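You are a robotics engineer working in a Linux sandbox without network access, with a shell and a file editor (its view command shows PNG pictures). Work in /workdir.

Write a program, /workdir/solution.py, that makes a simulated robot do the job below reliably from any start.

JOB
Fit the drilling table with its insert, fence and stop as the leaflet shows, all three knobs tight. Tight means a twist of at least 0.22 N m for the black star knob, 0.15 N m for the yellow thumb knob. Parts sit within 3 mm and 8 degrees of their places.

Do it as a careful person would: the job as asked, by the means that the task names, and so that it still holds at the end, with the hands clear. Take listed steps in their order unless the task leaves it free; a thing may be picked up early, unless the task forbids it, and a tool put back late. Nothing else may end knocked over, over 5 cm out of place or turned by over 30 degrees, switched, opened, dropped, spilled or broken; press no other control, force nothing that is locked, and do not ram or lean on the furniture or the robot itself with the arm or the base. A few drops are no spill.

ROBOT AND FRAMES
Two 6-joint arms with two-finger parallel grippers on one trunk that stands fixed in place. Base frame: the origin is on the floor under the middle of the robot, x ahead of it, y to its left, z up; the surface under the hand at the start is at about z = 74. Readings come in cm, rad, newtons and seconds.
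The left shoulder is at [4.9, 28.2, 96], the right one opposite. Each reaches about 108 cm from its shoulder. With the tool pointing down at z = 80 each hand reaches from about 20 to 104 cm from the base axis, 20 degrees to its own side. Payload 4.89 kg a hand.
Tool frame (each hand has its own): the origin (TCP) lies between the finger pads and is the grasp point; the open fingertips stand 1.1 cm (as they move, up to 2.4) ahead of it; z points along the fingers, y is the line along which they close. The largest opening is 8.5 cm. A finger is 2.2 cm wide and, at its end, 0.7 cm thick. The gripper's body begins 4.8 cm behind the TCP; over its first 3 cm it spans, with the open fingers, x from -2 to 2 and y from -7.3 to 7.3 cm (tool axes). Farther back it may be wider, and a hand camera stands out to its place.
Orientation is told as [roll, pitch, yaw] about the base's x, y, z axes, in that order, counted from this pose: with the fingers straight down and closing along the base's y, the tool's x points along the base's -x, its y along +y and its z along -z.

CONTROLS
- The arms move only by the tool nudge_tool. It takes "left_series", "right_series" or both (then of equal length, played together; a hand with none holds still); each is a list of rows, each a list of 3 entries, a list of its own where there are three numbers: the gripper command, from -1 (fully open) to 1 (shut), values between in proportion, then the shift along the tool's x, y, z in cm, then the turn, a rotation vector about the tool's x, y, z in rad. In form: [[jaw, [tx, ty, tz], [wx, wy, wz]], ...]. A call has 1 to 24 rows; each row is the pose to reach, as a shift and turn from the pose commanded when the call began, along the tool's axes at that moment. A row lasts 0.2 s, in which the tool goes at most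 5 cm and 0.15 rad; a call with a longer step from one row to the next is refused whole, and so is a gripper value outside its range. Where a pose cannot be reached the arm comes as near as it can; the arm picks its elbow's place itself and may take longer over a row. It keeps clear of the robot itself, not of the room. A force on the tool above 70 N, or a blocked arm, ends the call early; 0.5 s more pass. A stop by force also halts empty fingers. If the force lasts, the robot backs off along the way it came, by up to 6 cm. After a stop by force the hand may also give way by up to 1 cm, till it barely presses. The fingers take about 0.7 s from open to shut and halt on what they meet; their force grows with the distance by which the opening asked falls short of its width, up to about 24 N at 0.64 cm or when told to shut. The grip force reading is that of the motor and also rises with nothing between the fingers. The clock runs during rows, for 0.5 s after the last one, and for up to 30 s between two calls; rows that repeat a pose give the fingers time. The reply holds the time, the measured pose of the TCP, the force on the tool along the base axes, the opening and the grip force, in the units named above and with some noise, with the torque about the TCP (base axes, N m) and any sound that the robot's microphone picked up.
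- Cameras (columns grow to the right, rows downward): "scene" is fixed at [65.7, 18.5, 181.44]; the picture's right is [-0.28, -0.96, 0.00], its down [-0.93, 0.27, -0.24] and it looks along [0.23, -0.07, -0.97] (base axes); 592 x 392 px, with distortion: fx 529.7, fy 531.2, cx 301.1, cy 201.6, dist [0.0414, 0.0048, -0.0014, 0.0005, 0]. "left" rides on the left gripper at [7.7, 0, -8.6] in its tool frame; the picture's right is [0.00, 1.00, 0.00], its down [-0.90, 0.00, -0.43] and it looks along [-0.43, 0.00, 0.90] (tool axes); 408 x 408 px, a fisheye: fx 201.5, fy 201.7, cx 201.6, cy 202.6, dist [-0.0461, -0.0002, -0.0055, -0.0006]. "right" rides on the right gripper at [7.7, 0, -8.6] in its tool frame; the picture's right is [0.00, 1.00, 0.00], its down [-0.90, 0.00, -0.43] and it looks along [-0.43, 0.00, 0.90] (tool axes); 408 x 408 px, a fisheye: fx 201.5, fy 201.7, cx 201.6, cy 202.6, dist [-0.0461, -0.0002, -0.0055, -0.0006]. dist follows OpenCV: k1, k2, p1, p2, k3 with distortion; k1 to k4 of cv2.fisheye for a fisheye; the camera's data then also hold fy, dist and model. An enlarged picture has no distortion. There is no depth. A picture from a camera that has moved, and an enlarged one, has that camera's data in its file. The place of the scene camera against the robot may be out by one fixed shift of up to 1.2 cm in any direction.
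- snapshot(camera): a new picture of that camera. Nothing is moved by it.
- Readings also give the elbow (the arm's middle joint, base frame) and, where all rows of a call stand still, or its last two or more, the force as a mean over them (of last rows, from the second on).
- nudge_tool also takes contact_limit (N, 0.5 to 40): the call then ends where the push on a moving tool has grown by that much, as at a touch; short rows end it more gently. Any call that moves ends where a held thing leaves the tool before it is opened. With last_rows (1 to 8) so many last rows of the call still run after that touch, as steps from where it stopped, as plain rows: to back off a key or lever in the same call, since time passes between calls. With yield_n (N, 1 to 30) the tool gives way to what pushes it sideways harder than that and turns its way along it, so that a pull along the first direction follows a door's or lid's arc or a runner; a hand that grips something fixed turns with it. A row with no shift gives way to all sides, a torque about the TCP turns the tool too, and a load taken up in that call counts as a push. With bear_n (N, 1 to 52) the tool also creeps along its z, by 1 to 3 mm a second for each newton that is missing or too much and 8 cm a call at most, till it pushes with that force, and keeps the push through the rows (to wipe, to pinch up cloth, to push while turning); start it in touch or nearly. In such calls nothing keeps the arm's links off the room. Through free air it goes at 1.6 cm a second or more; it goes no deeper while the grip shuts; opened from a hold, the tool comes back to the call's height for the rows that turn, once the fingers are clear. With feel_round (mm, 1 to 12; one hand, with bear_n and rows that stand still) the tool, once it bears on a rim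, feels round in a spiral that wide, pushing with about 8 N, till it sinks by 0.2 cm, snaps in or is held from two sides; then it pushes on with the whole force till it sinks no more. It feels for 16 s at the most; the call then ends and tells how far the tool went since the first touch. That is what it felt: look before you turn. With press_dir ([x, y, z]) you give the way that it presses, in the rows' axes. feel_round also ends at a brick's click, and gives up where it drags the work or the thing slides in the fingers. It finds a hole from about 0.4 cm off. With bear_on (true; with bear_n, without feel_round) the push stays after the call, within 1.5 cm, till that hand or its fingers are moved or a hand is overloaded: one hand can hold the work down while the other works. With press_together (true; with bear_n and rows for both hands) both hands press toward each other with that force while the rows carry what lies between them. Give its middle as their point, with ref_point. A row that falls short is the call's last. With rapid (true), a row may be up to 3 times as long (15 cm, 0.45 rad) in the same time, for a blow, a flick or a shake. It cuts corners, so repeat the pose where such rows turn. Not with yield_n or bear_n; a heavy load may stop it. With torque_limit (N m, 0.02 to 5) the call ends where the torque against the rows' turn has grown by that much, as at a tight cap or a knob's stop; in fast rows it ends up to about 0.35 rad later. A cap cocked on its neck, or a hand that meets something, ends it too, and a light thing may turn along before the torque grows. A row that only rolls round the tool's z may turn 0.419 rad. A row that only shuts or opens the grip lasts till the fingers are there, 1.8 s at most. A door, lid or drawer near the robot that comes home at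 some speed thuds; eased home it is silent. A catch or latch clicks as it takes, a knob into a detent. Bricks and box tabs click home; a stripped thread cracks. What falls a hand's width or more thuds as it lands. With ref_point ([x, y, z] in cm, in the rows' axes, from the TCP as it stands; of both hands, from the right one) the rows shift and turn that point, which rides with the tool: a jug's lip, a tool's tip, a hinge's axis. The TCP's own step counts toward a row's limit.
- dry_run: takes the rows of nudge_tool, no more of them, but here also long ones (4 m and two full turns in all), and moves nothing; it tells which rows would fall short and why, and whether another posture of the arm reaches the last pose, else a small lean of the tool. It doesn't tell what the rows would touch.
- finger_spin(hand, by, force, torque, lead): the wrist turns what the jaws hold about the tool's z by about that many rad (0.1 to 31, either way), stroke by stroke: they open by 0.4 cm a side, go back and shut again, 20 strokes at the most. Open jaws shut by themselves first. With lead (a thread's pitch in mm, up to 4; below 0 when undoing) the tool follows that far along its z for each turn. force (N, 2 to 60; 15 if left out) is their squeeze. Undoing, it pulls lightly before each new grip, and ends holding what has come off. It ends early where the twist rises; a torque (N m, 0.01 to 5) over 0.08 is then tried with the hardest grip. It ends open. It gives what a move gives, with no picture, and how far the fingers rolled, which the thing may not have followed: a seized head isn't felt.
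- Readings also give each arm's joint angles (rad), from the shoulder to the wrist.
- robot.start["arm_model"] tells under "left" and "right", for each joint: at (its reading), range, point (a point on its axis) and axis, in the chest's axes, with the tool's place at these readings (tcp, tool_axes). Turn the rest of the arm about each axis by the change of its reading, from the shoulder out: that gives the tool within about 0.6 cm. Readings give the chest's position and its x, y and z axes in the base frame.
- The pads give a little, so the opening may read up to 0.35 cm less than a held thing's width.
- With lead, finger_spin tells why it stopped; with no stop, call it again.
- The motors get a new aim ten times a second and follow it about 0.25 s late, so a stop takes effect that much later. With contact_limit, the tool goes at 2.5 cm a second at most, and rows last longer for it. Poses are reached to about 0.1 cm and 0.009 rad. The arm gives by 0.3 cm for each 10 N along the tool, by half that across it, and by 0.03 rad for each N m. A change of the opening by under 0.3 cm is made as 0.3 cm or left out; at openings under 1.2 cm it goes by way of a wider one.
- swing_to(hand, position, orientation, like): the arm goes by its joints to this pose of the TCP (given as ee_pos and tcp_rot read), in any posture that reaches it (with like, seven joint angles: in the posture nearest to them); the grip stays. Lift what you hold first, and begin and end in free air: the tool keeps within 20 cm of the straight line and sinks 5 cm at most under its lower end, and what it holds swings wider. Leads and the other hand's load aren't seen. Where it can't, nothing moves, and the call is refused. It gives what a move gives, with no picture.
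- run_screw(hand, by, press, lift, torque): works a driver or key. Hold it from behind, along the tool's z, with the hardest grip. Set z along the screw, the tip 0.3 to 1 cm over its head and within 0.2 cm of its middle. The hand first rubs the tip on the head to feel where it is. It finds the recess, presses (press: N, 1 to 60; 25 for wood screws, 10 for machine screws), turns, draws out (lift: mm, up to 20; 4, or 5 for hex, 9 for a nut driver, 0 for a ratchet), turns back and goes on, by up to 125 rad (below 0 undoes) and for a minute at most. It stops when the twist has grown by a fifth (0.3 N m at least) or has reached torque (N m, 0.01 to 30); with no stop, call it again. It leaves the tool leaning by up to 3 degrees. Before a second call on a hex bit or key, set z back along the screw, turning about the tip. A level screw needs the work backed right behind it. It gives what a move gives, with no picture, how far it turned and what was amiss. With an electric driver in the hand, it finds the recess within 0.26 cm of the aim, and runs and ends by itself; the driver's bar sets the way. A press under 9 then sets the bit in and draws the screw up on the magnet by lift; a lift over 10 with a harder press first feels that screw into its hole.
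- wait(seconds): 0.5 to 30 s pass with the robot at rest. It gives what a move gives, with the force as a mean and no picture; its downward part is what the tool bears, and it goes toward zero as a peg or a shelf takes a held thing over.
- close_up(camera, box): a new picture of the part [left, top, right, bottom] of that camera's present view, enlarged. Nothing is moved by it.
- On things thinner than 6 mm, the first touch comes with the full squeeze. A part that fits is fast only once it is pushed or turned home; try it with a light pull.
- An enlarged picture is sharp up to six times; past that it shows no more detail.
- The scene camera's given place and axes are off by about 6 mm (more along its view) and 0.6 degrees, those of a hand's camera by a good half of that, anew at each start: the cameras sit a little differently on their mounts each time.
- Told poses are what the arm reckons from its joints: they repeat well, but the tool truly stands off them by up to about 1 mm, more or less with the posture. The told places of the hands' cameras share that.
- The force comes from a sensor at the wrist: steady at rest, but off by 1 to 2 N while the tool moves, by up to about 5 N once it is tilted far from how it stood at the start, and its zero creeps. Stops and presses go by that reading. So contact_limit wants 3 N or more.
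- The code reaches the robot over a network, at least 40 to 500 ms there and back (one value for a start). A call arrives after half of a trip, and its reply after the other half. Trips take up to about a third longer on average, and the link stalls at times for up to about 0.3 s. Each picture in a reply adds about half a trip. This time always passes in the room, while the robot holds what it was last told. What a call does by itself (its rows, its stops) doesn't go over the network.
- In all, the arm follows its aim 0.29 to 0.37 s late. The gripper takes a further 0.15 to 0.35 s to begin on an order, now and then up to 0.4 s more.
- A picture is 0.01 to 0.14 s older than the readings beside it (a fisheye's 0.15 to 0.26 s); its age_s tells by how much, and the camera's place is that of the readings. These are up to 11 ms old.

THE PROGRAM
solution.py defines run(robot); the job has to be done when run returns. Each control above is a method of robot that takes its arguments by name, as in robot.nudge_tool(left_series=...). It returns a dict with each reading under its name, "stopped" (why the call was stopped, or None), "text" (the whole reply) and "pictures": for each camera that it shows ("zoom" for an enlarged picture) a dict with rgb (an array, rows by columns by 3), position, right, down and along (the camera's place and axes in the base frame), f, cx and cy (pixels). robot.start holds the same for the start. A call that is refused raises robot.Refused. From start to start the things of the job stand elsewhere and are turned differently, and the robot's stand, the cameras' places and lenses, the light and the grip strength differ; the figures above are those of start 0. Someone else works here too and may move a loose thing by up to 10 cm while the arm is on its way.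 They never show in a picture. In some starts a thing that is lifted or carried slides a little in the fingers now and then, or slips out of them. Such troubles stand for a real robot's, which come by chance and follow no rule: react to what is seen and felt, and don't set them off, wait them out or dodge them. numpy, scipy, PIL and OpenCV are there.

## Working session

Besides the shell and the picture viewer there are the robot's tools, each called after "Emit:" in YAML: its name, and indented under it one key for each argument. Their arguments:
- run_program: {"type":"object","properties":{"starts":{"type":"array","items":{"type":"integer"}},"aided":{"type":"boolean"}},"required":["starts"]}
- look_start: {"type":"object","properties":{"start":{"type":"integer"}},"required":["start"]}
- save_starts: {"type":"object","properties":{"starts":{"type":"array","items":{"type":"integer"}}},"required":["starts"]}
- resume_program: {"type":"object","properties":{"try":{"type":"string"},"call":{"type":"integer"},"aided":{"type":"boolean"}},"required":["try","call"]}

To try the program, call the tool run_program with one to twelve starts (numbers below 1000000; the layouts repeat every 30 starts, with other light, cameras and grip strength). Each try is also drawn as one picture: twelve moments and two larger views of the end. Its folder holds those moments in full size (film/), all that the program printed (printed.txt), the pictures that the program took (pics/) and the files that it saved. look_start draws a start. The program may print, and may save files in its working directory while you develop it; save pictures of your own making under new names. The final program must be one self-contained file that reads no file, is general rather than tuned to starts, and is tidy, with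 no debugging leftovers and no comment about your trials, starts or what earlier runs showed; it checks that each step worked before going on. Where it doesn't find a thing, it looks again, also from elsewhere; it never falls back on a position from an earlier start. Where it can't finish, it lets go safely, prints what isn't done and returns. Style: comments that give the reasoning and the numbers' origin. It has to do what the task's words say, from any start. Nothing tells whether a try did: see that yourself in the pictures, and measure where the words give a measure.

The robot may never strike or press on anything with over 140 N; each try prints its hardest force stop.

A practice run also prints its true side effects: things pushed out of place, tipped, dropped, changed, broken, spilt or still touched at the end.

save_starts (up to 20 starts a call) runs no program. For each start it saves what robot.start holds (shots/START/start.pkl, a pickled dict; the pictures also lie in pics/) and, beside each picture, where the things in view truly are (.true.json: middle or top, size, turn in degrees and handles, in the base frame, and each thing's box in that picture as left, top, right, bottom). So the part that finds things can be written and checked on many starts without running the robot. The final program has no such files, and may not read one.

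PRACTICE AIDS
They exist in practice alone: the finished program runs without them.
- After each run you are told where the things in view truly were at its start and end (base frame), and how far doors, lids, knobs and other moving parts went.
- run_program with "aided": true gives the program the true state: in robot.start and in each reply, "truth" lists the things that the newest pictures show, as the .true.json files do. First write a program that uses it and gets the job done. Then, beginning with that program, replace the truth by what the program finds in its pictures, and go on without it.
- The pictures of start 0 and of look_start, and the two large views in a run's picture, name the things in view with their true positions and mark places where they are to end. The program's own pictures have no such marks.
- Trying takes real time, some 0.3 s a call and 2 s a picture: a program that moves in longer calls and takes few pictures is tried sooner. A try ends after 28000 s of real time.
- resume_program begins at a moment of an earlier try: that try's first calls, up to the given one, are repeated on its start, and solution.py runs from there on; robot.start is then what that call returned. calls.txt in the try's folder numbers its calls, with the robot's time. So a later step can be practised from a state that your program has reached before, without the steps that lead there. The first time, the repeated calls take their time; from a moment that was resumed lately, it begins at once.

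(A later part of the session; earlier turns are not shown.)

Emit:
run_program:
  starts: [107,108,109,120,121,122,123,124,125,126,127,128]

```text
start 107: the program ran to its end; ended at 1422 s after 572 calls; force stops 0; side effects: none; picture: runs/044_start107/film.png
truly, at the start (base frame, cm): drilling table middle [86.8, 7.2, 76.7], turned -85.0 degrees; drilling insert middle [88.9, 33.2, 75.6], turned -88.0 degrees; drilling fence middle [96.5, 40.4, 78.1], turned -88.0 degrees; fence stop middle [88.7, 47.2, 77.5], turned -88.0 degrees; fence washer middle [89.5, -12.5, 75.8], turned -90.0 degrees; fence washer middle [96.5, -12.5, 75.8], turned -90.0 degrees; black star knob middle [96.5, -20.5, 76.9], turned -90.0 degrees; black star knob middle [90.5, -26.0, 76.9], turned -90.0 degrees; yellow thumb knob middle [96.5, -32.0, 76.3], turned -90.0 degrees; fence board middle [92.2, 40.3, 74.4], turned -88.0 degrees
truly, at the end (base frame, cm): drilling table middle [86.9, 7.4, 76.7], turned -86.0 degrees; drilling insert middle [82.8, 7.1, 75.8], turned -86.0 degrees; drilling fence middle [92.3, 7.8, 79.7], turned -86.0 degrees; fence stop middle [88.6, 11.0, 79.3], turned -86.0 degrees; fence washer middle [94.2, -2.1, 78.1], turned -90.0 degrees; fence washer middle [92.6, 17.8, 78.1], turned -89.0 degrees; black star knob middle [94.1, -2.1, 80.3], turned -159.0 degrees; black star knob middle [92.6, 17.9, 80.3], turned -97.0 degrees; yellow thumb knob middle [89.8, 11.1, 83.3], turned -97.0 degrees

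start 108: the program ran to its end; ended at 1447 s after 630 calls; force stops 0; side effects: none; picture: runs/044_start108/film.png
truly, at the start (base frame, cm): drilling table middle [88.5, 7.9, 76.7], turned -87.0 degrees; drilling insert middle [89.3, 32.3, 75.6], turned -78.0 degrees; drilling fence middle [95.5, 40.8, 78.1], turned -78.0 degrees; fence stop middle [86.5, 46.1, 77.5], turned -78.0 degrees; fence washer middle [89.8, -12.1, 75.8], turned -90.0 degrees; fence washer middle [96.8, -12.2, 75.8], turned -90.0 degrees; black star knob middle [96.7, -20.2, 76.9], turned -90.0 degrees; black star knob middle [90.7, -25.6, 76.9], turned -90.0 degrees; yellow thumb knob middle [96.6, -31.7, 76.3], turned -90.0 degrees
truly, at the end (base frame, cm): drilling table middle [88.7, 7.9, 76.7], turned -87.0 degrees; drilling insert middle [84.6, 7.6, 75.8], turned -87.0 degrees; drilling fence middle [94.0, 8.2, 79.7], turned -87.0 degrees; fence stop middle [90.4, 11.5, 79.3], turned -87.0 degrees; fence washer middle [95.7, -1.7, 78.1], turned -91.0 degrees; fence washer middle [94.6, 18.2, 78.1], turned -92.0 degrees; black star knob middle [94.6, 18.2, 80.3], turned -156.0 degrees; black star knob middle [95.7, -1.7, 80.3], turned -157.0 degrees; yellow thumb knob middle [91.6, 11.6, 83.3], turned -95.0 degrees
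Trying again: the stop has moved

start 109: the program ran to its end; ended at 1401 s after 576 calls; force stops 0; side effects: none; picture: runs/044_start109/film.png
truly, at the start (base frame, cm): drilling table middle [90.3, 7.7, 76.7], turned -91.0 degrees; drilling insert middle [90.5, 33.0, 75.6], turned -83.0 degrees; drilling fence middle [97.5, 40.9, 78.1], turned -83.0 degrees; fence stop middle [89.0, 46.9, 77.5], turned -83.0 degrees; fence washer middle [88.7, -13.0, 75.8], turned -87.0 degrees; fence washer middle [95.7, -12.7, 75.8], turned -87.0 degrees; black star knob middle [96.0, -20.6, 76.9], turned -87.0 degrees; black star knob middle [90.3, -26.4, 76.9], turned -87.0 degrees; yellow thumb knob middle [96.6, -32.1, 76.3], turned -87.0 degrees; fence board middle [93.1, 40.3, 74.4], turned -83.0 degrees
truly, at the end (base frame, cm): drilling table middle [90.5, 7.7, 76.7], turned -91.0 degrees; drilling insert middle [86.5, 7.8, 75.8], turned -91.0 degrees; drilling fence middle [95.9, 7.7, 79.7], turned -91.0 degrees; fence stop middle [92.5, 11.2, 79.3], turned -91.0 degrees; fence washer middle [97.1, 17.6, 78.1], turned -85.0 degrees; fence washer middle [96.8, -2.4, 78.1], turned -85.0 degrees; black star knob middle [96.9, -2.4, 80.3], turned -97.0 degrees; black star knob middle [97.1, 17.6, 80.3], turned -96.0 degrees; yellow thumb knob middle [93.7, 11.2, 83.3], turned -153.0 degrees

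start 120: the program ran to its end; ended at 1439 s after 599 calls; force stops 0; side effects: none; picture: runs/044_start120/film.png
truly, at the start (base frame, cm): drilling table middle [87.6, 7.8, 76.7], turned -86.0 degrees; drilling insert middle [88.8, 34.1, 75.6], turned -92.0 degrees; drilling fence middle [96.9, 40.9, 78.1], turned -92.0 degrees; fence stop middle [89.4, 48.1, 77.5], turned -92.0 degrees; fence washer middle [89.5, -12.5, 75.8], turned -90.0 degrees; fence washer middle [96.5, -12.5, 75.8], turned -90.0 degrees; black star knob middle [96.5, -20.5, 76.9], turned -90.0 degrees; black star knob middle [90.5, -26.0, 76.9], turned -90.0 degrees; yellow thumb knob middle [96.5, -32.0, 76.3], turned -90.0 degrees; fence board middle [92.5, 41.0, 74.4], turned -92.0 degrees
truly, at the end (base frame, cm): drilling table middle [87.7, 7.8, 76.7], turned -86.0 degrees; drilling insert middle [83.6, 7.5, 75.8], turned -86.0 degrees; drilling fence middle [93.0, 8.2, 79.7], turned -86.0 degrees; fence stop middle [89.3, 11.4, 79.3], turned -86.0 degrees; fence washer middle [95.0, -1.8, 78.1], turned -90.0 degrees; fence washer middle [93.5, 18.2, 78.1], turned -91.0 degrees; black star knob middle [94.9, -1.7, 80.3], turned -159.0 degrees; black star knob middle [93.4, 18.3, 80.3], turned -166.0 degrees; yellow thumb knob middle [90.5, 11.5, 83.3], turned -98.0 degrees

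start 121: the program ran to its end; ended at 1349 s after 570 calls; force stops 0; side effects: none; picture: runs/044_start121/film.png
truly, at the start (base frame, cm): drilling table middle [87.4, 8.9, 76.7], turned -91.0 degrees; drilling insert middle [89.4, 33.2, 75.6], turned -81.0 degrees; drilling fence middle [96.0, 41.3, 78.1], turned -81.0 degrees; fence stop middle [87.3, 47.0, 77.5], turned -81.0 degrees; fence washer middle [89.5, -12.5, 75.8], turned -90.0 degrees; fence washer middle [96.5, -12.5, 75.8], turned -90.0 degrees; black star knob middle [96.5, -20.5, 76.9], turned -90.0 degrees; black star knob middle [90.5, -26.0, 76.9], turned -90.0 degrees; yellow thumb knob middle [96.5, -32.0, 76.3], turned -90.0 degrees; knob board middle [93.0, -22.5, 74.8], turned -90.0 degrees
truly, at the end (base frame, cm): drilling table middle [87.5, 9.0, 76.7], turned -91.0 degrees; drilling insert middle [83.4, 9.0, 75.8], turned -91.0 degrees; drilling fence middle [92.8, 8.9, 79.7], turned -91.0 degrees; fence stop middle [89.5, 12.5, 79.3], turned -91.0 degrees; fence washer middle [93.8, -1.1, 78.1], turned -90.0 degrees; fence washer middle [94.2, 18.9, 78.1], turned -91.0 degrees; black star knob middle [93.8, -1.1, 80.3], turned -156.0 degrees; black star knob middle [94.2, 18.9, 80.3], turned -96.0 degrees; yellow thumb knob middle [90.7, 12.5, 83.3], turned -98.0 degrees

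start 122: the program ran to its end; ended at 1378 s after 574 calls; force stops 0; side effects: none; picture: runs/044_start122/film.png
truly, at the start (base frame, cm): drilling table middle [84.7, 7.3, 76.7], turned -86.0 degrees; drilling insert middle [87.9, 34.5, 75.6], turned -82.0 degrees; drilling fence middle [94.8, 42.5, 78.1], turned -82.0 degrees; fence stop middle [86.2, 48.4, 77.5], turned -82.0 degrees; fence washer middle [89.8, -12.8, 75.8], turned -94.0 degrees; fence washer middle [96.8, -13.3, 75.8], turned -94.0 degrees; black star knob middle [96.3, -21.2, 76.9], turned -94.0 degrees; black star knob middle [89.9, -26.3, 76.9], turned -94.0 degrees; yellow thumb knob middle [95.5, -32.7, 76.3], turned -94.0 degrees; knob board middle [92.6, -23.0, 74.8], turned -94.0 degrees
truly, at the end (base frame, cm): drilling table middle [84.8, 7.3, 76.7], turned -87.0 degrees; drilling insert middle [80.8, 7.1, 75.8], turned -87.0 degrees; drilling fence middle [90.2, 7.6, 79.7], turned -87.0 degrees; fence stop middle [86.6, 10.9, 79.3], turned -87.0 degrees; fence washer middle [91.8, -2.3, 78.1], turned -95.0 degrees; fence washer middle [90.6, 17.7, 78.1], turned -96.0 degrees; black star knob middle [91.8, -2.3, 80.3], turned -157.0 degrees; black star knob middle [90.7, 17.7, 80.3], turned -155.0 degrees; yellow thumb knob middle [87.7, 11.0, 83.3], turned -155.0 degrees

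start 123: the program ran to its end; ended at 1340 s after 579 calls; force stops 0; side effects: none; picture: runs/044_start123/film.png
truly, at the start (base frame, cm): drilling table middle [85.0, 7.8, 76.7], turned -93.0 degrees; drilling insert middle [86.2, 31.7, 75.6], turned -86.0 degrees; drilling fence middle [93.6, 39.2, 78.1], turned -86.0 degrees; fence stop middle [85.4, 45.7, 77.5], turned -86.0 degrees; fence washer middle [89.5, -12.5, 75.8], turned -90.0 degrees; fence washer middle [96.5, -12.5, 75.8], turned -90.0 degrees; black star knob middle [96.5, -20.5, 76.9], turned -90.0 degrees; black star knob middle [90.5, -26.0, 76.9], turned -90.0 degrees; yellow thumb knob middle [96.5, -32.0, 76.3], turned -90.0 degrees; knob board middle [93.0, -22.5, 74.8], turned -90.0 degrees
truly, at the end (base frame, cm): drilling table middle [85.1, 7.7, 76.7], turned -93.0 degrees; drilling insert middle [81.1, 7.9, 75.8], turned -93.0 degrees; drilling fence middle [90.4, 7.4, 79.7], turned -93.0 degrees; fence stop middle [87.2, 11.1, 79.3], turned -93.0 degrees; fence washer middle [91.1, -2.6, 78.1], turned -90.0 degrees; fence washer middle [92.1, 17.3, 78.1], turned -90.0 degrees; black star knob middle [91.1, -2.6, 80.3], turned -157.0 degrees; black star knob middle [92.1, 17.4, 80.3], turned -159.0 degrees; yellow thumb knob middle [88.4, 11.0, 83.3], turned -155.0 degrees

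start 124: the program ran to its end; ended at 1484 s after 587 calls; force stops 0; side effects: none; picture: runs/044_start124/film.png
truly, at the start (base frame, cm): drilling table middle [88.2, 7.2, 76.7], turned -89.0 degrees; drilling insert middle [84.8, 32.3, 75.6], turned -98.0 degrees; drilling fence middle [93.5, 38.1, 78.1], turned -98.0 degrees; fence stop middle [86.8, 46.1, 77.5], turned -98.0 degrees; fence washer middle [90.3, -12.9, 75.8], turned -93.0 degrees; fence washer middle [97.3, -13.3, 75.8], turned -93.0 degrees; black star knob middle [96.9, -21.3, 76.9], turned -93.0 degrees; black star knob middle [90.7, -26.5, 76.9], turned -93.0 degrees; yellow thumb knob middle [96.3, -32.8, 76.3], turned -93.0 degrees
truly, at the end (base frame, cm): drilling table middle [88.3, 7.1, 76.7], turned -89.0 degrees; drilling insert middle [84.2, 7.0, 75.8], turned -89.0 degrees; drilling fence middle [93.6, 7.1, 79.7], turned -89.0 degrees; fence stop middle [90.1, 10.6, 79.3], turned -89.0 degrees; fence washer middle [94.9, -2.8, 78.1], turned -101.0 degrees; fence washer middle [94.6, 17.3, 78.1], turned -94.0 degrees; black star knob middle [94.9, -2.8, 80.3], turned -156.0 degrees; black star knob middle [94.6, 17.2, 80.3], turned -157.0 degrees; yellow thumb knob middle [91.3, 10.6, 83.3], turned -156.0 degrees

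start 125: the program ran to its end; ended at 1485 s after 664 calls; force stops 0; side effects: none; picture: runs/044_start125/film.png
truly, at the start (base frame, cm): drilling table middle [85.3, 7.7, 76.7], turned -87.0 degrees; drilling insert middle [88.7, 33.6, 75.6], turned -96.0 degrees; drilling fence middle [97.3, 39.7, 78.1], turned -96.0 degrees; fence stop middle [90.4, 47.5, 77.5], turned -96.0 degrees; fence washer middle [89.5, -12.5, 75.8], turned -90.0 degrees; fence washer middle [96.5, -12.5, 75.8], turned -90.0 degrees; black star knob middle [96.5, -20.5, 76.9], turned -90.0 degrees; black star knob middle [90.5, -26.0, 76.9], turned -90.0 degrees; yellow thumb knob middle [96.5, -32.0, 76.3], turned -90.0 degrees; knob board middle [93.0, -22.5, 74.8], turned -90.0 degrees
truly, at the end (base frame, cm): drilling table middle [85.3, 7.6, 76.7], turned -87.0 degrees; drilling insert middle [81.4, 7.4, 75.8], turned -87.0 degrees; drilling fence middle [90.7, 7.8, 79.7], turned -88.0 degrees; fence stop middle [87.2, 11.1, 79.3], turned -88.0 degrees; fence washer middle [92.2, -2.2, 78.1], turned -90.0 degrees; fence washer middle [91.3, 17.8, 78.1], turned -101.0 degrees; black star knob middle [91.4, 17.9, 80.3], turned -159.0 degrees; black star knob middle [92.3, -2.1, 80.3], turned -158.0 degrees; yellow thumb knob middle [88.3, 11.2, 83.3], turned -95.0 degrees
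Trying again: the insert has moved
Trying again: the insert slipped out of the fingers

start 126: the program ran to its end; ended at 1340 s after 584 calls; force stops 0; side effects: none; picture: runs/044_start126/film.png
truly, at the start (base frame, cm): drilling table middle [88.9, 8.5, 76.7], turned -94.0 degrees; drilling insert middle [88.0, 32.0, 75.6], turned -89.0 degrees; drilling fence middle [95.7, 39.1, 78.1], turned -89.0 degrees; fence stop middle [87.9, 46.0, 77.5], turned -89.0 degrees; fence washer middle [89.5, -12.5, 75.8], turned -90.0 degrees; fence washer middle [96.5, -12.5, 75.8], turned -90.0 degrees; black star knob middle [96.5, -20.5, 76.9], turned -90.0 degrees; black star knob middle [90.5, -26.0, 76.9], turned -90.0 degrees; yellow thumb knob middle [96.5, -32.0, 76.3], turned -90.0 degrees
truly, at the end (base frame, cm): drilling table middle [88.9, 8.6, 76.7], turned -93.0 degrees; drilling insert middle [84.9, 8.8, 75.8], turned -93.0 degrees; drilling fence middle [94.2, 8.4, 79.7], turned -93.0 degrees; fence stop middle [91.0, 12.1, 79.3], turned -93.0 degrees; fence washer middle [94.9, -1.8, 78.1], turned -90.0 degrees; fence washer middle [96.0, 18.3, 78.1], turned -90.0 degrees; black star knob middle [94.9, -1.7, 80.3], turned -156.0 degrees; black star knob middle [95.9, 18.3, 80.3], turned -94.0 degrees; yellow thumb knob middle [92.1, 12.0, 83.3], turned -97.0 degrees

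start 127: the program ran to its end; ended at 1451 s after 585 calls; force stops 0; side effects: none; picture: runs/044_start127/film.png
truly, at the start (base frame, cm): drilling table middle [86.1, 7.7, 76.7], turned -91.0 degrees; drilling insert middle [88.7, 35.7, 75.6], turned -95.0 degrees; drilling fence middle [97.1, 42.0, 78.1], turned -95.0 degrees; fence stop middle [90.0, 49.6, 77.5], turned -95.0 degrees; fence washer middle [89.5, -12.5, 75.8], turned -90.0 degrees; fence washer middle [96.5, -12.5, 75.8], turned -90.0 degrees; black star knob middle [96.5, -20.5, 76.9], turned -90.0 degrees; black star knob middle [90.5, -26.0, 76.9], turned -90.0 degrees; yellow thumb knob middle [96.5, -32.0, 76.3], turned -90.0 degrees
truly, at the end (base frame, cm): drilling table middle [86.3, 7.6, 76.7], turned -91.0 degrees; drilling insert middle [82.2, 7.7, 75.8], turned -91.0 degrees; drilling fence middle [91.7, 7.6, 79.7], turned -91.0 degrees; fence stop middle [88.3, 11.1, 79.3], turned -91.0 degrees; fence washer middle [92.5, -2.5, 78.1], turned -81.0 degrees; fence washer middle [93.1, 17.5, 78.1], turned -90.0 degrees; black star knob middle [93.0, 17.5, 80.3], turned -157.0 degrees; black star knob middle [92.5, -2.5, 80.3], turned -159.0 degrees; yellow thumb knob middle [89.5, 11.1, 83.3], turned -95.0 degrees

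start 128: the program ran to its end; ended at 1641 s after 581 calls; force stops 0; side effects: none; picture: runs/044_start128/film.png
truly, at the start (base frame, cm): drilling table middle [85.7, 8.9, 76.7], turned -89.0 degrees; drilling insert middle [87.7, 34.1, 75.6], turned -87.0 degrees; drilling fence middle [95.2, 41.4, 78.1], turned -87.0 degrees; fence stop middle [87.2, 48.1, 77.5], turned -87.0 degrees; fence washer middle [90.1, -11.9, 75.8], turned -97.0 degrees; fence washer middle [97.1, -12.8, 75.8], turned -97.0 degrees; black star knob middle [96.1, -20.7, 76.9], turned -97.0 degrees; black star knob middle [89.4, -25.4, 76.9], turned -97.0 degrees; yellow thumb knob middle [94.7, -32.1, 76.3], turned -97.0 degrees
truly, at the end (base frame, cm): drilling table middle [85.8, 8.9, 76.7], turned -89.0 degrees; drilling insert middle [81.9, 8.8, 75.8], turned -89.0 degrees; drilling fence middle [91.2, 9.0, 79.7], turned -89.0 degrees; fence stop middle [87.7, 12.4, 79.3], turned -89.0 degrees; fence washer middle [92.2, 19.0, 78.1], turned -99.0 degrees; fence washer middle [92.5, -0.9, 78.1], turned -102.0 degrees; black star knob middle [92.5, -1.0, 80.3], turned -157.0 degrees; black star knob middle [92.2, 19.0, 80.3], turned -156.0 degrees; yellow thumb knob middle [88.9, 12.4, 83.3], turned -154.0 degrees
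```

```bash
cd /workdir && cat dev/final.sh && sh dev/final.sh && wc -l solution.py && python3 -m py_compile solution.py && echo ok && grep -n -i -E "log\(|Watch|open\(|truth|debug|trial|start [0-9]" solution.py | head -30
```

```text
cd /workdir && cat src/[a-z]_*.py | grep -v '^ *log(\|^    robot = Watch(robot)$\|^    robot.job = job$' > solution.py && python3 -m py_compile solution.py && wc -l solution.py
1601 solution.py
1601 solution.py
ok
283:    c = np.log(np.asarray(rgb, np.float32) + 8)
```

Emit:
run_program:
  starts: [20,21,22,23,24,25,26,27,28,29]
  aided: false

```text
start 20: the program ran to its end; ended at 1455 s after 613 calls; force stops 0; side effects: none; picture: runs/045_start20/film.png
truly, at the start (base frame, cm): drilling table middle [87.9, 7.3, 76.7], turned -92.0 degrees; drilling insert middle [85.0, 36.1, 75.6], turned -101.0 degrees; drilling fence middle [94.0, 41.5, 78.1], turned -101.0 degrees; fence stop middle [87.8, 49.8, 77.5], turned -101.0 degrees; fence washer middle [89.5, -12.5, 75.8], turned -90.0 degrees; fence washer middle [96.5, -12.5, 75.8], turned -90.0 degrees; black star knob middle [96.5, -20.5, 76.9], turned -90.0 degrees; black star knob middle [90.5, -26.0, 76.9], turned -90.0 degrees; yellow thumb knob middle [96.5, -32.0, 76.3], turned -90.0 degrees; fence board middle [89.7, 42.3, 74.4], turned -101.0 degrees
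truly, at the end (base frame, cm): drilling table middle [88.0, 7.3, 76.7], turned -92.0 degrees; drilling insert middle [84.0, 7.4, 75.8], turned -92.0 degrees; drilling fence middle [93.3, 7.2, 79.7], turned -91.0 degrees; fence stop middle [90.0, 10.8, 79.3], turned -91.0 degrees; fence washer middle [94.3, -2.8, 78.1], turned -88.0 degrees; fence washer middle [94.8, 17.1, 78.1], turned -90.0 degrees; black star knob middle [94.3, -2.8, 80.3], turned -158.0 degrees; black star knob middle [94.8, 17.2, 80.3], turned -157.0 degrees; yellow thumb knob middle [91.2, 10.7, 83.3], turned -97.0 degrees

start 21: the program ran to its end; ended at 1368 s after 582 calls; force stops 0; side effects: none; picture: runs/045_start21/film.png
truly, at the start (base frame, cm): drilling table middle [85.9, 8.3, 76.7], turned -90.0 degrees; drilling insert middle [83.8, 34.3, 75.6], turned -106.0 degrees; drilling fence middle [93.3, 38.9, 78.1], turned -106.0 degrees; fence stop middle [87.8, 47.8, 77.5], turned -106.0 degrees; fence washer middle [89.9, -12.8, 75.8], turned -96.0 degrees; fence washer middle [96.9, -13.6, 75.8], turned -96.0 degrees; black star knob middle [96.0, -21.6, 76.9], turned -96.0 degrees; black star knob middle [89.4, -26.4, 76.9], turned -96.0 degrees; yellow thumb knob middle [94.7, -33.0, 76.3], turned -96.0 degrees; fence board middle [89.1, 40.1, 74.4], turned -106.0 degrees; knob board middle [92.3, -23.2, 74.8], turned -96.0 degrees
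truly, at the end (base frame, cm): drilling table middle [85.9, 8.2, 76.7], turned -90.0 degrees; drilling insert middle [81.9, 8.1, 75.8], turned -90.0 degrees; drilling fence middle [91.3, 8.2, 79.7], turned -90.0 degrees; fence stop middle [87.9, 11.6, 79.3], turned -90.0 degrees; fence washer middle [92.4, -1.9, 78.1], turned -99.0 degrees; fence washer middle [92.4, 18.1, 78.1], turned -100.0 degrees; black star knob middle [92.4, -1.9, 80.3], turned -157.0 degrees; black star knob middle [92.5, 18.1, 80.3], turned -156.0 degrees; yellow thumb knob middle [89.0, 11.7, 83.3], turned -156.0 degrees

start 22: the program ran to its end; ended at 1388 s after 579 calls; force stops 0; side effects: none; picture: runs/045_start22/film.png
truly, at the start (base frame, cm): drilling table middle [86.9, 9.4, 76.7], turned -90.0 degrees; drilling insert middle [87.6, 33.5, 75.6], turned -101.0 degrees; drilling fence middle [96.6, 38.9, 78.1], turned -101.0 degrees; fence stop middle [90.3, 47.2, 77.5], turned -101.0 degrees; fence washer middle [89.5, -12.5, 75.8], turned -90.0 degrees; fence washer middle [96.5, -12.5, 75.8], turned -90.0 degrees; black star knob middle [96.5, -20.5, 76.9], turned -90.0 degrees; black star knob middle [90.5, -26.0, 76.9], turned -90.0 degrees; yellow thumb knob middle [96.5, -32.0, 76.3], turned -90.0 degrees
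truly, at the end (base frame, cm): drilling table middle [87.0, 9.5, 76.7], turned -89.0 degrees; drilling insert middle [83.0, 9.4, 75.8], turned -89.0 degrees; drilling fence middle [92.4, 9.6, 79.7], turned -89.0 degrees; fence stop middle [88.9, 13.0, 79.3], turned -89.0 degrees; fence washer middle [93.7, -0.4, 78.1], turned -90.0 degrees; fence washer middle [93.4, 19.6, 78.1], turned -90.0 degrees; black star knob middle [93.7, -0.4, 80.3], turned -158.0 degrees; black star knob middle [93.4, 19.6, 80.3], turned -157.0 degrees; yellow thumb knob middle [90.1, 13.0, 83.3], turned -155.0 degrees

start 23: the program ran to its end; ended at 1374 s after 584 calls; force stops 0; side effects: none; picture: runs/045_start23/film.png
truly, at the start (base frame, cm): drilling table middle [88.8, 7.5, 76.7], turned -94.0 degrees; drilling insert middle [88.6, 33.6, 75.6], turned -87.0 degrees; drilling fence middle [96.1, 41.0, 78.1], turned -87.0 degrees; fence stop middle [88.0, 47.6, 77.5], turned -87.0 degrees; fence washer middle [89.5, -12.5, 75.8], turned -90.0 degrees; fence washer middle [96.5, -12.5, 75.8], turned -90.0 degrees; black star knob middle [96.5, -20.5, 76.9], turned -90.0 degrees; black star knob middle [90.5, -26.0, 76.9], turned -90.0 degrees; yellow thumb knob middle [96.5, -32.0, 76.3], turned -90.0 degrees
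truly, at the end (base frame, cm): drilling table middle [88.9, 7.6, 76.7], turned -94.0 degrees; drilling insert middle [84.8, 7.9, 75.8], turned -94.0 degrees; drilling fence middle [94.3, 7.3, 79.7], turned -94.0 degrees; fence stop middle [91.1, 11.0, 79.3], turned -94.0 degrees; fence washer middle [94.6, -2.8, 78.1], turned -90.0 degrees; fence washer middle [96.1, 17.2, 78.1], turned -90.0 degrees; black star knob middle [96.1, 17.1, 80.3], turned -154.0 degrees; black star knob middle [94.6, -2.8, 80.3], turned -157.0 degrees; yellow thumb knob middle [92.3, 10.9, 83.3], turned -95.0 degrees

start 24: the program ran to its end; ended at 1425 s after 574 calls; force stops 0; side effects: none; picture: runs/045_start24/film.png
truly, at the start (base frame, cm): drilling table middle [85.3, 8.7, 76.7], turned -87.0 degrees; drilling insert middle [84.8, 36.0, 75.6], turned -107.0 degrees; drilling fence middle [94.4, 40.3, 78.1], turned -107.0 degrees; fence stop middle [89.1, 49.3, 77.5], turned -107.0 degrees; fence washer middle [89.5, -12.5, 75.8], turned -90.0 degrees; fence washer middle [96.5, -12.5, 75.8], turned -90.0 degrees; black star knob middle [96.5, -20.5, 76.9], turned -90.0 degrees; black star knob middle [90.5, -26.0, 76.9], turned -90.0 degrees; yellow thumb knob middle [96.5, -32.0, 76.3], turned -90.0 degrees
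truly, at the end (base frame, cm): drilling table middle [85.4, 8.5, 76.7], turned -87.0 degrees; drilling insert middle [81.4, 8.3, 75.8], turned -87.0 degrees; drilling fence middle [90.7, 8.8, 79.7], turned -87.0 degrees; fence stop middle [87.1, 12.1, 79.3], turned -87.0 degrees; fence washer middle [92.4, -1.1, 78.1], turned -90.0 degrees; fence washer middle [91.3, 18.9, 78.1], turned -90.0 degrees; black star knob middle [91.4, 18.8, 80.3], turned -155.0 degrees; black star knob middle [92.4, -1.1, 80.3], turned -97.0 degrees; yellow thumb knob middle [88.3, 12.2, 83.3], turned -95.0 degrees

start 25: the program ran to its end; ended at 1340 s after 578 calls; force stops 0; side effects: none; picture: runs/045_start25/film.png
truly, at the start (base frame, cm): drilling table middle [85.5, 7.9, 76.7], turned -87.0 degrees; drilling insert middle [87.5, 32.0, 75.6], turned -92.0 degrees; drilling fence middle [95.7, 38.7, 78.1], turned -92.0 degrees; fence stop middle [88.2, 46.0, 77.5], turned -92.0 degrees; fence washer middle [89.5, -12.5, 75.8], turned -90.0 degrees; fence washer middle [96.5, -12.5, 75.8], turned -90.0 degrees; black star knob middle [96.5, -20.5, 76.9], turned -90.0 degrees; black star knob middle [90.5, -26.0, 76.9], turned -90.0 degrees; yellow thumb knob middle [96.5, -32.0, 76.3], turned -90.0 degrees; knob board middle [93.0, -22.5, 74.8], turned -90.0 degrees; fence board middle [91.3, 38.9, 74.4], turned -92.0 degrees
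truly, at the end (base frame, cm): drilling table middle [85.5, 7.8, 76.7], turned -87.0 degrees; drilling insert middle [81.5, 7.5, 75.8], turned -88.0 degrees; drilling fence middle [90.9, 8.1, 79.7], turned -88.0 degrees; fence stop middle [87.3, 11.3, 79.3], turned -88.0 degrees; fence washer middle [91.6, 18.0, 78.1], turned -90.0 degrees; fence washer middle [92.4, -2.0, 78.1], turned -90.0 degrees; black star knob middle [91.6, 18.1, 80.3], turned -156.0 degrees; black star knob middle [92.5, -1.9, 80.3], turned -158.0 degrees; yellow thumb knob middle [88.5, 11.5, 83.3], turned -95.0 degrees

start 26: the program ran to its end; ended at 1463 s after 604 calls; force stops 0; side effects: none; picture: runs/045_start26/film.png
truly, at the start (base frame, cm): drilling table middle [85.1, 7.8, 76.7], turned -95.0 degrees; drilling insert middle [87.2, 34.0, 75.6], turned -98.0 degrees; drilling fence middle [96.0, 39.9, 78.1], turned -98.0 degrees; fence stop middle [89.3, 47.9, 77.5], turned -98.0 degrees; fence washer middle [89.5, -12.5, 75.8], turned -90.0 degrees; fence washer middle [96.5, -12.5, 75.8], turned -90.0 degrees; black star knob middle [96.5, -20.5, 76.9], turned -90.0 degrees; black star knob middle [90.5, -26.0, 76.9], turned -90.0 degrees; yellow thumb knob middle [96.5, -32.0, 76.3], turned -90.0 degrees
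truly, at the end (base frame, cm): drilling table middle [85.2, 7.7, 76.7], turned -95.0 degrees; drilling insert middle [81.1, 8.0, 75.8], turned -95.0 degrees; drilling fence middle [90.5, 7.2, 79.7], turned -95.0 degrees; fence stop middle [87.4, 10.9, 79.3], turned -95.0 degrees; fence washer middle [90.8, -2.9, 78.1], turned -67.0 degrees; fence washer middle [92.5, 17.1, 78.1], turned -89.0 degrees; black star knob middle [90.8, -2.8, 80.3], turned -157.0 degrees; black star knob middle [92.5, 17.1, 80.3], turned -157.0 degrees; yellow thumb knob middle [88.6, 10.9, 83.3], turned -157.0 degrees

start 27: the program ran to its end; ended at 1595 s after 731 calls; force stops 0; side effects: none; picture: runs/045_start27/film.png
truly, at the start (base frame, cm): drilling table middle [88.4, 8.4, 76.7], turned -90.0 degrees; drilling insert middle [88.0, 34.5, 75.6], turned -98.0 degrees; drilling fence middle [96.7, 40.4, 78.1], turned -98.0 degrees; fence stop middle [90.0, 48.4, 77.5], turned -98.0 degrees; fence washer middle [89.5, -12.5, 75.8], turned -90.0 degrees; fence washer middle [96.5, -12.5, 75.8], turned -90.0 degrees; black star knob middle [96.5, -20.5, 76.9], turned -90.0 degrees; black star knob middle [90.5, -26.0, 76.9], turned -90.0 degrees; yellow thumb knob middle [96.5, -32.0, 76.3], turned -90.0 degrees
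truly, at the end (base frame, cm): drilling table middle [88.5, 8.5, 76.7], turned -90.0 degrees; drilling insert middle [84.4, 8.4, 75.8], turned -90.0 degrees; drilling fence middle [93.8, 8.6, 79.7], turned -90.0 degrees; fence stop middle [90.3, 12.0, 79.3], turned -90.0 degrees; fence washer middle [95.0, -1.5, 78.1], turned -90.0 degrees; fence washer middle [95.0, 18.5, 78.1], turned -74.0 degrees; black star knob middle [95.0, 18.5, 80.3], turned -154.0 degrees; black star knob middle [95.0, -1.5, 80.3], turned -95.0 degrees; yellow thumb knob middle [91.5, 12.0, 83.3], turned -98.0 degrees
Trying again: the insert slipped out of the fingers
Trying again: the insert slipped out of the fingers

start 28: the program ran to its end; ended at 1426 s after 577 calls; force stops 0; side effects: none; picture: runs/045_start28/film.png
truly, at the start (base frame, cm): drilling table middle [84.4, 7.9, 76.7], turned -85.0 degrees; drilling insert middle [87.7, 33.3, 75.6], turned -96.0 degrees; drilling fence middle [96.2, 39.4, 78.1], turned -96.0 degrees; fence stop middle [89.4, 47.2, 77.5], turned -96.0 degrees; fence washer middle [89.5, -12.5, 75.8], turned -90.0 degrees; fence washer middle [96.5, -12.5, 75.8], turned -90.0 degrees; black star knob middle [96.5, -20.5, 76.9], turned -90.0 degrees; black star knob middle [90.5, -26.0, 76.9], turned -90.0 degrees; yellow thumb knob middle [96.5, -32.0, 76.3], turned -90.0 degrees
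truly, at the end (base frame, cm): drilling table middle [84.5, 7.8, 76.7], turned -85.0 degrees; drilling insert middle [80.4, 7.4, 75.8], turned -85.0 degrees; drilling fence middle [89.8, 8.2, 79.7], turned -85.0 degrees; fence stop middle [86.1, 11.4, 79.3], turned -85.0 degrees; fence washer middle [91.7, -1.7, 78.1], turned -90.0 degrees; fence washer middle [90.1, 18.2, 78.1], turned -91.0 degrees; black star knob middle [91.8, -1.7, 80.3], turned -157.0 degrees; black star knob middle [90.1, 18.3, 80.3], turned -95.0 degrees; yellow thumb knob middle [87.2, 11.5, 83.3], turned -96.0 degrees

start 29: the program ran to its end; ended at 1570 s after 580 calls; force stops 0; side effects: none; picture: runs/045_start29/film.png
truly, at the start (base frame, cm): drilling table middle [85.7, 8.1, 76.7], turned -96.0 degrees; drilling insert middle [88.2, 34.9, 75.6], turned -103.0 degrees; drilling fence middle [97.3, 40.0, 78.1], turned -103.0 degrees; fence stop middle [91.4, 48.5, 77.5], turned -103.0 degrees; fence washer middle [90.8, -13.0, 75.8], turned -100.0 degrees; fence washer middle [97.7, -14.2, 75.8], turned -100.0 degrees; black star knob middle [96.4, -22.0, 76.9], turned -100.0 degrees; black star knob middle [89.5, -26.4, 76.9], turned -100.0 degrees; yellow thumb knob middle [94.4, -33.4, 76.3], turned -100.0 degrees; knob board middle [92.6, -23.4, 74.8], turned -100.0 degrees
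truly, at the end (base frame, cm): drilling table middle [85.7, 8.1, 76.7], turned -96.0 degrees; drilling insert middle [81.7, 8.5, 75.8], turned -96.0 degrees; drilling fence middle [91.1, 7.5, 79.7], turned -96.0 degrees; fence stop middle [88.1, 11.3, 79.3], turned -96.0 degrees; fence washer middle [91.2, -2.6, 78.1], turned -102.0 degrees; fence washer middle [93.2, 17.4, 78.1], turned -101.0 degrees; black star knob middle [93.3, 17.4, 80.3], turned -155.0 degrees; black star knob middle [91.2, -2.5, 80.3], turned -157.0 degrees; yellow thumb knob middle [89.2, 11.2, 83.3], turned -155.0 degrees
```

View /workdir/runs/045_start27/film.png

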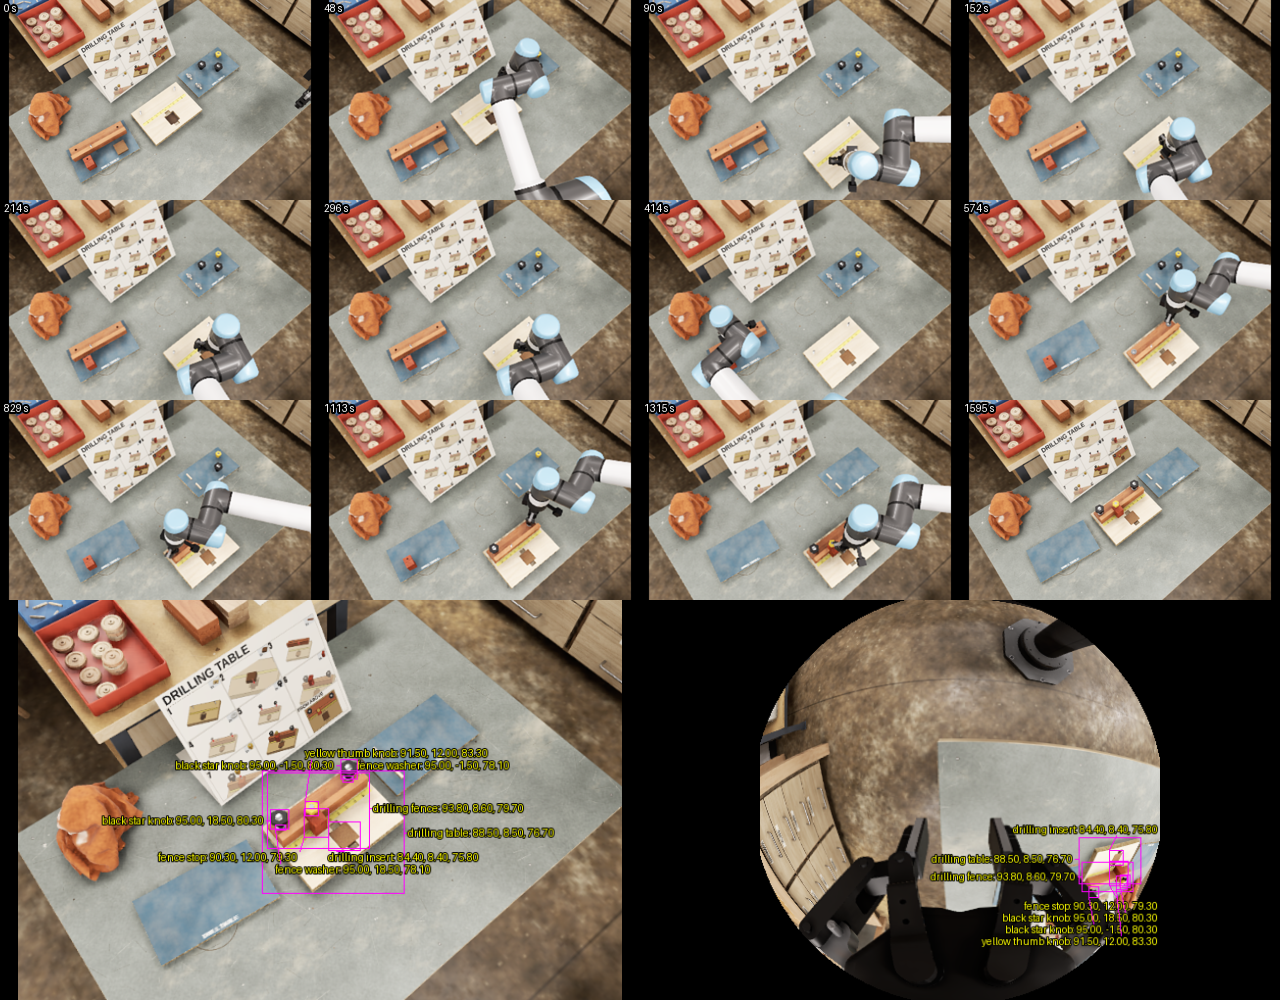

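```bash
cd /workdir && ls runs/045_start27 runs/045_start27/film && for s in 20 21 22 23 24 25 26 27 28 29; do echo "== $s"; cat runs/045_start$s/printed.txt; done; sed -n 1,80p solution.py
```

```text
runs/045_start27:
calls.txt
film
film.png
pics
printed.txt
solution.py

runs/045_start27/film:
00_0s.png
01_48s.png
02_90s.png
03_152s.png
04_214s.png
05_296s.png
06_414s.png
07_574s.png
08_829s.png
09_1113s.png
10_1315s.png
11_1595s.png
== 20
== 21
== 22
== 23
== 24
== 25
== 26
== 27
Trying again: the insert slipped out of the fingers
Trying again: the insert slipped out of the fingers
== 28
== 29
"""Fit the drilling table as its leaflet shows.

Order of the leaflet: insert, fence, two washers, two star knobs, stop, thumb knob.

An upright hand cannot reach the table's studs where the table stands, so the table is drawn
nearer first and slid back at the end. Every thing is found by fitting a model of its edges to
enlarged pictures: roughly with the scene camera, then finely with the camera of the hand that
handles it, and once more in the fingers just before it is fitted.

Lengths are in cm, angles in rad, poses are 4 x 4 matrices in the base frame.
"""
from collections import namedtuple
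from functools import lru_cache
from itertools import product

import cv2
import numpy as np
from scipy.linalg import block_diag
from scipy.spatial.transform import Rotation


# ------------------------------------------------------------------------------------ poses

def pose(position=(0, 0, 0), rotation=None):
    T = np.eye(4)
    T[:3, 3] = position
    if rotation is not None:
        T[:3, :3] = rotation
    return T


def turn(vector):
    return Rotation.from_rotvec(vector).as_matrix()


def rotvec(rotation):
    return Rotation.from_matrix(rotation).as_rotvec()


def flat(x, y, z, yaw=0.0):
    """The pose of an upright thing."""
    return pose((x, y, z), turn((0, 0, yaw)))


def apply(T, points):
    return np.asarray(points, float) @ T[:3, :3].T + T[:3, 3]


def shifted(T, by):
    return pose(T[:3, 3] + by, T[:3, :3])


def yaw_of(T):
    return np.arctan2(T[1, 0] - T[0, 1], T[0, 0] + T[1, 1])


def tilt_of(T):
    return np.arccos(np.clip(T[2, 2], -1, 1))


def wrap(angle, period=2 * np.pi):
    return (angle + period / 2) % period - period / 2


def turns(count, first=0.0):
    return first + np.arange(count) * 2 * np.pi / count


def unit(v):
    return v / np.maximum(np.linalg.norm(v, axis=-1, keepdims=True), 1e-9)


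inverse, norm = np.linalg.inv, np.linalg.norm
UP = np.array([0.0, 0.0, 1.0])


# ----------------------------------------------------------------------------------- models
# All sizes were measured by fitting these same models to close pictures from many sides. A
# thing's x points away from the robot and its y to the left when it stands as in the leaflet.
```

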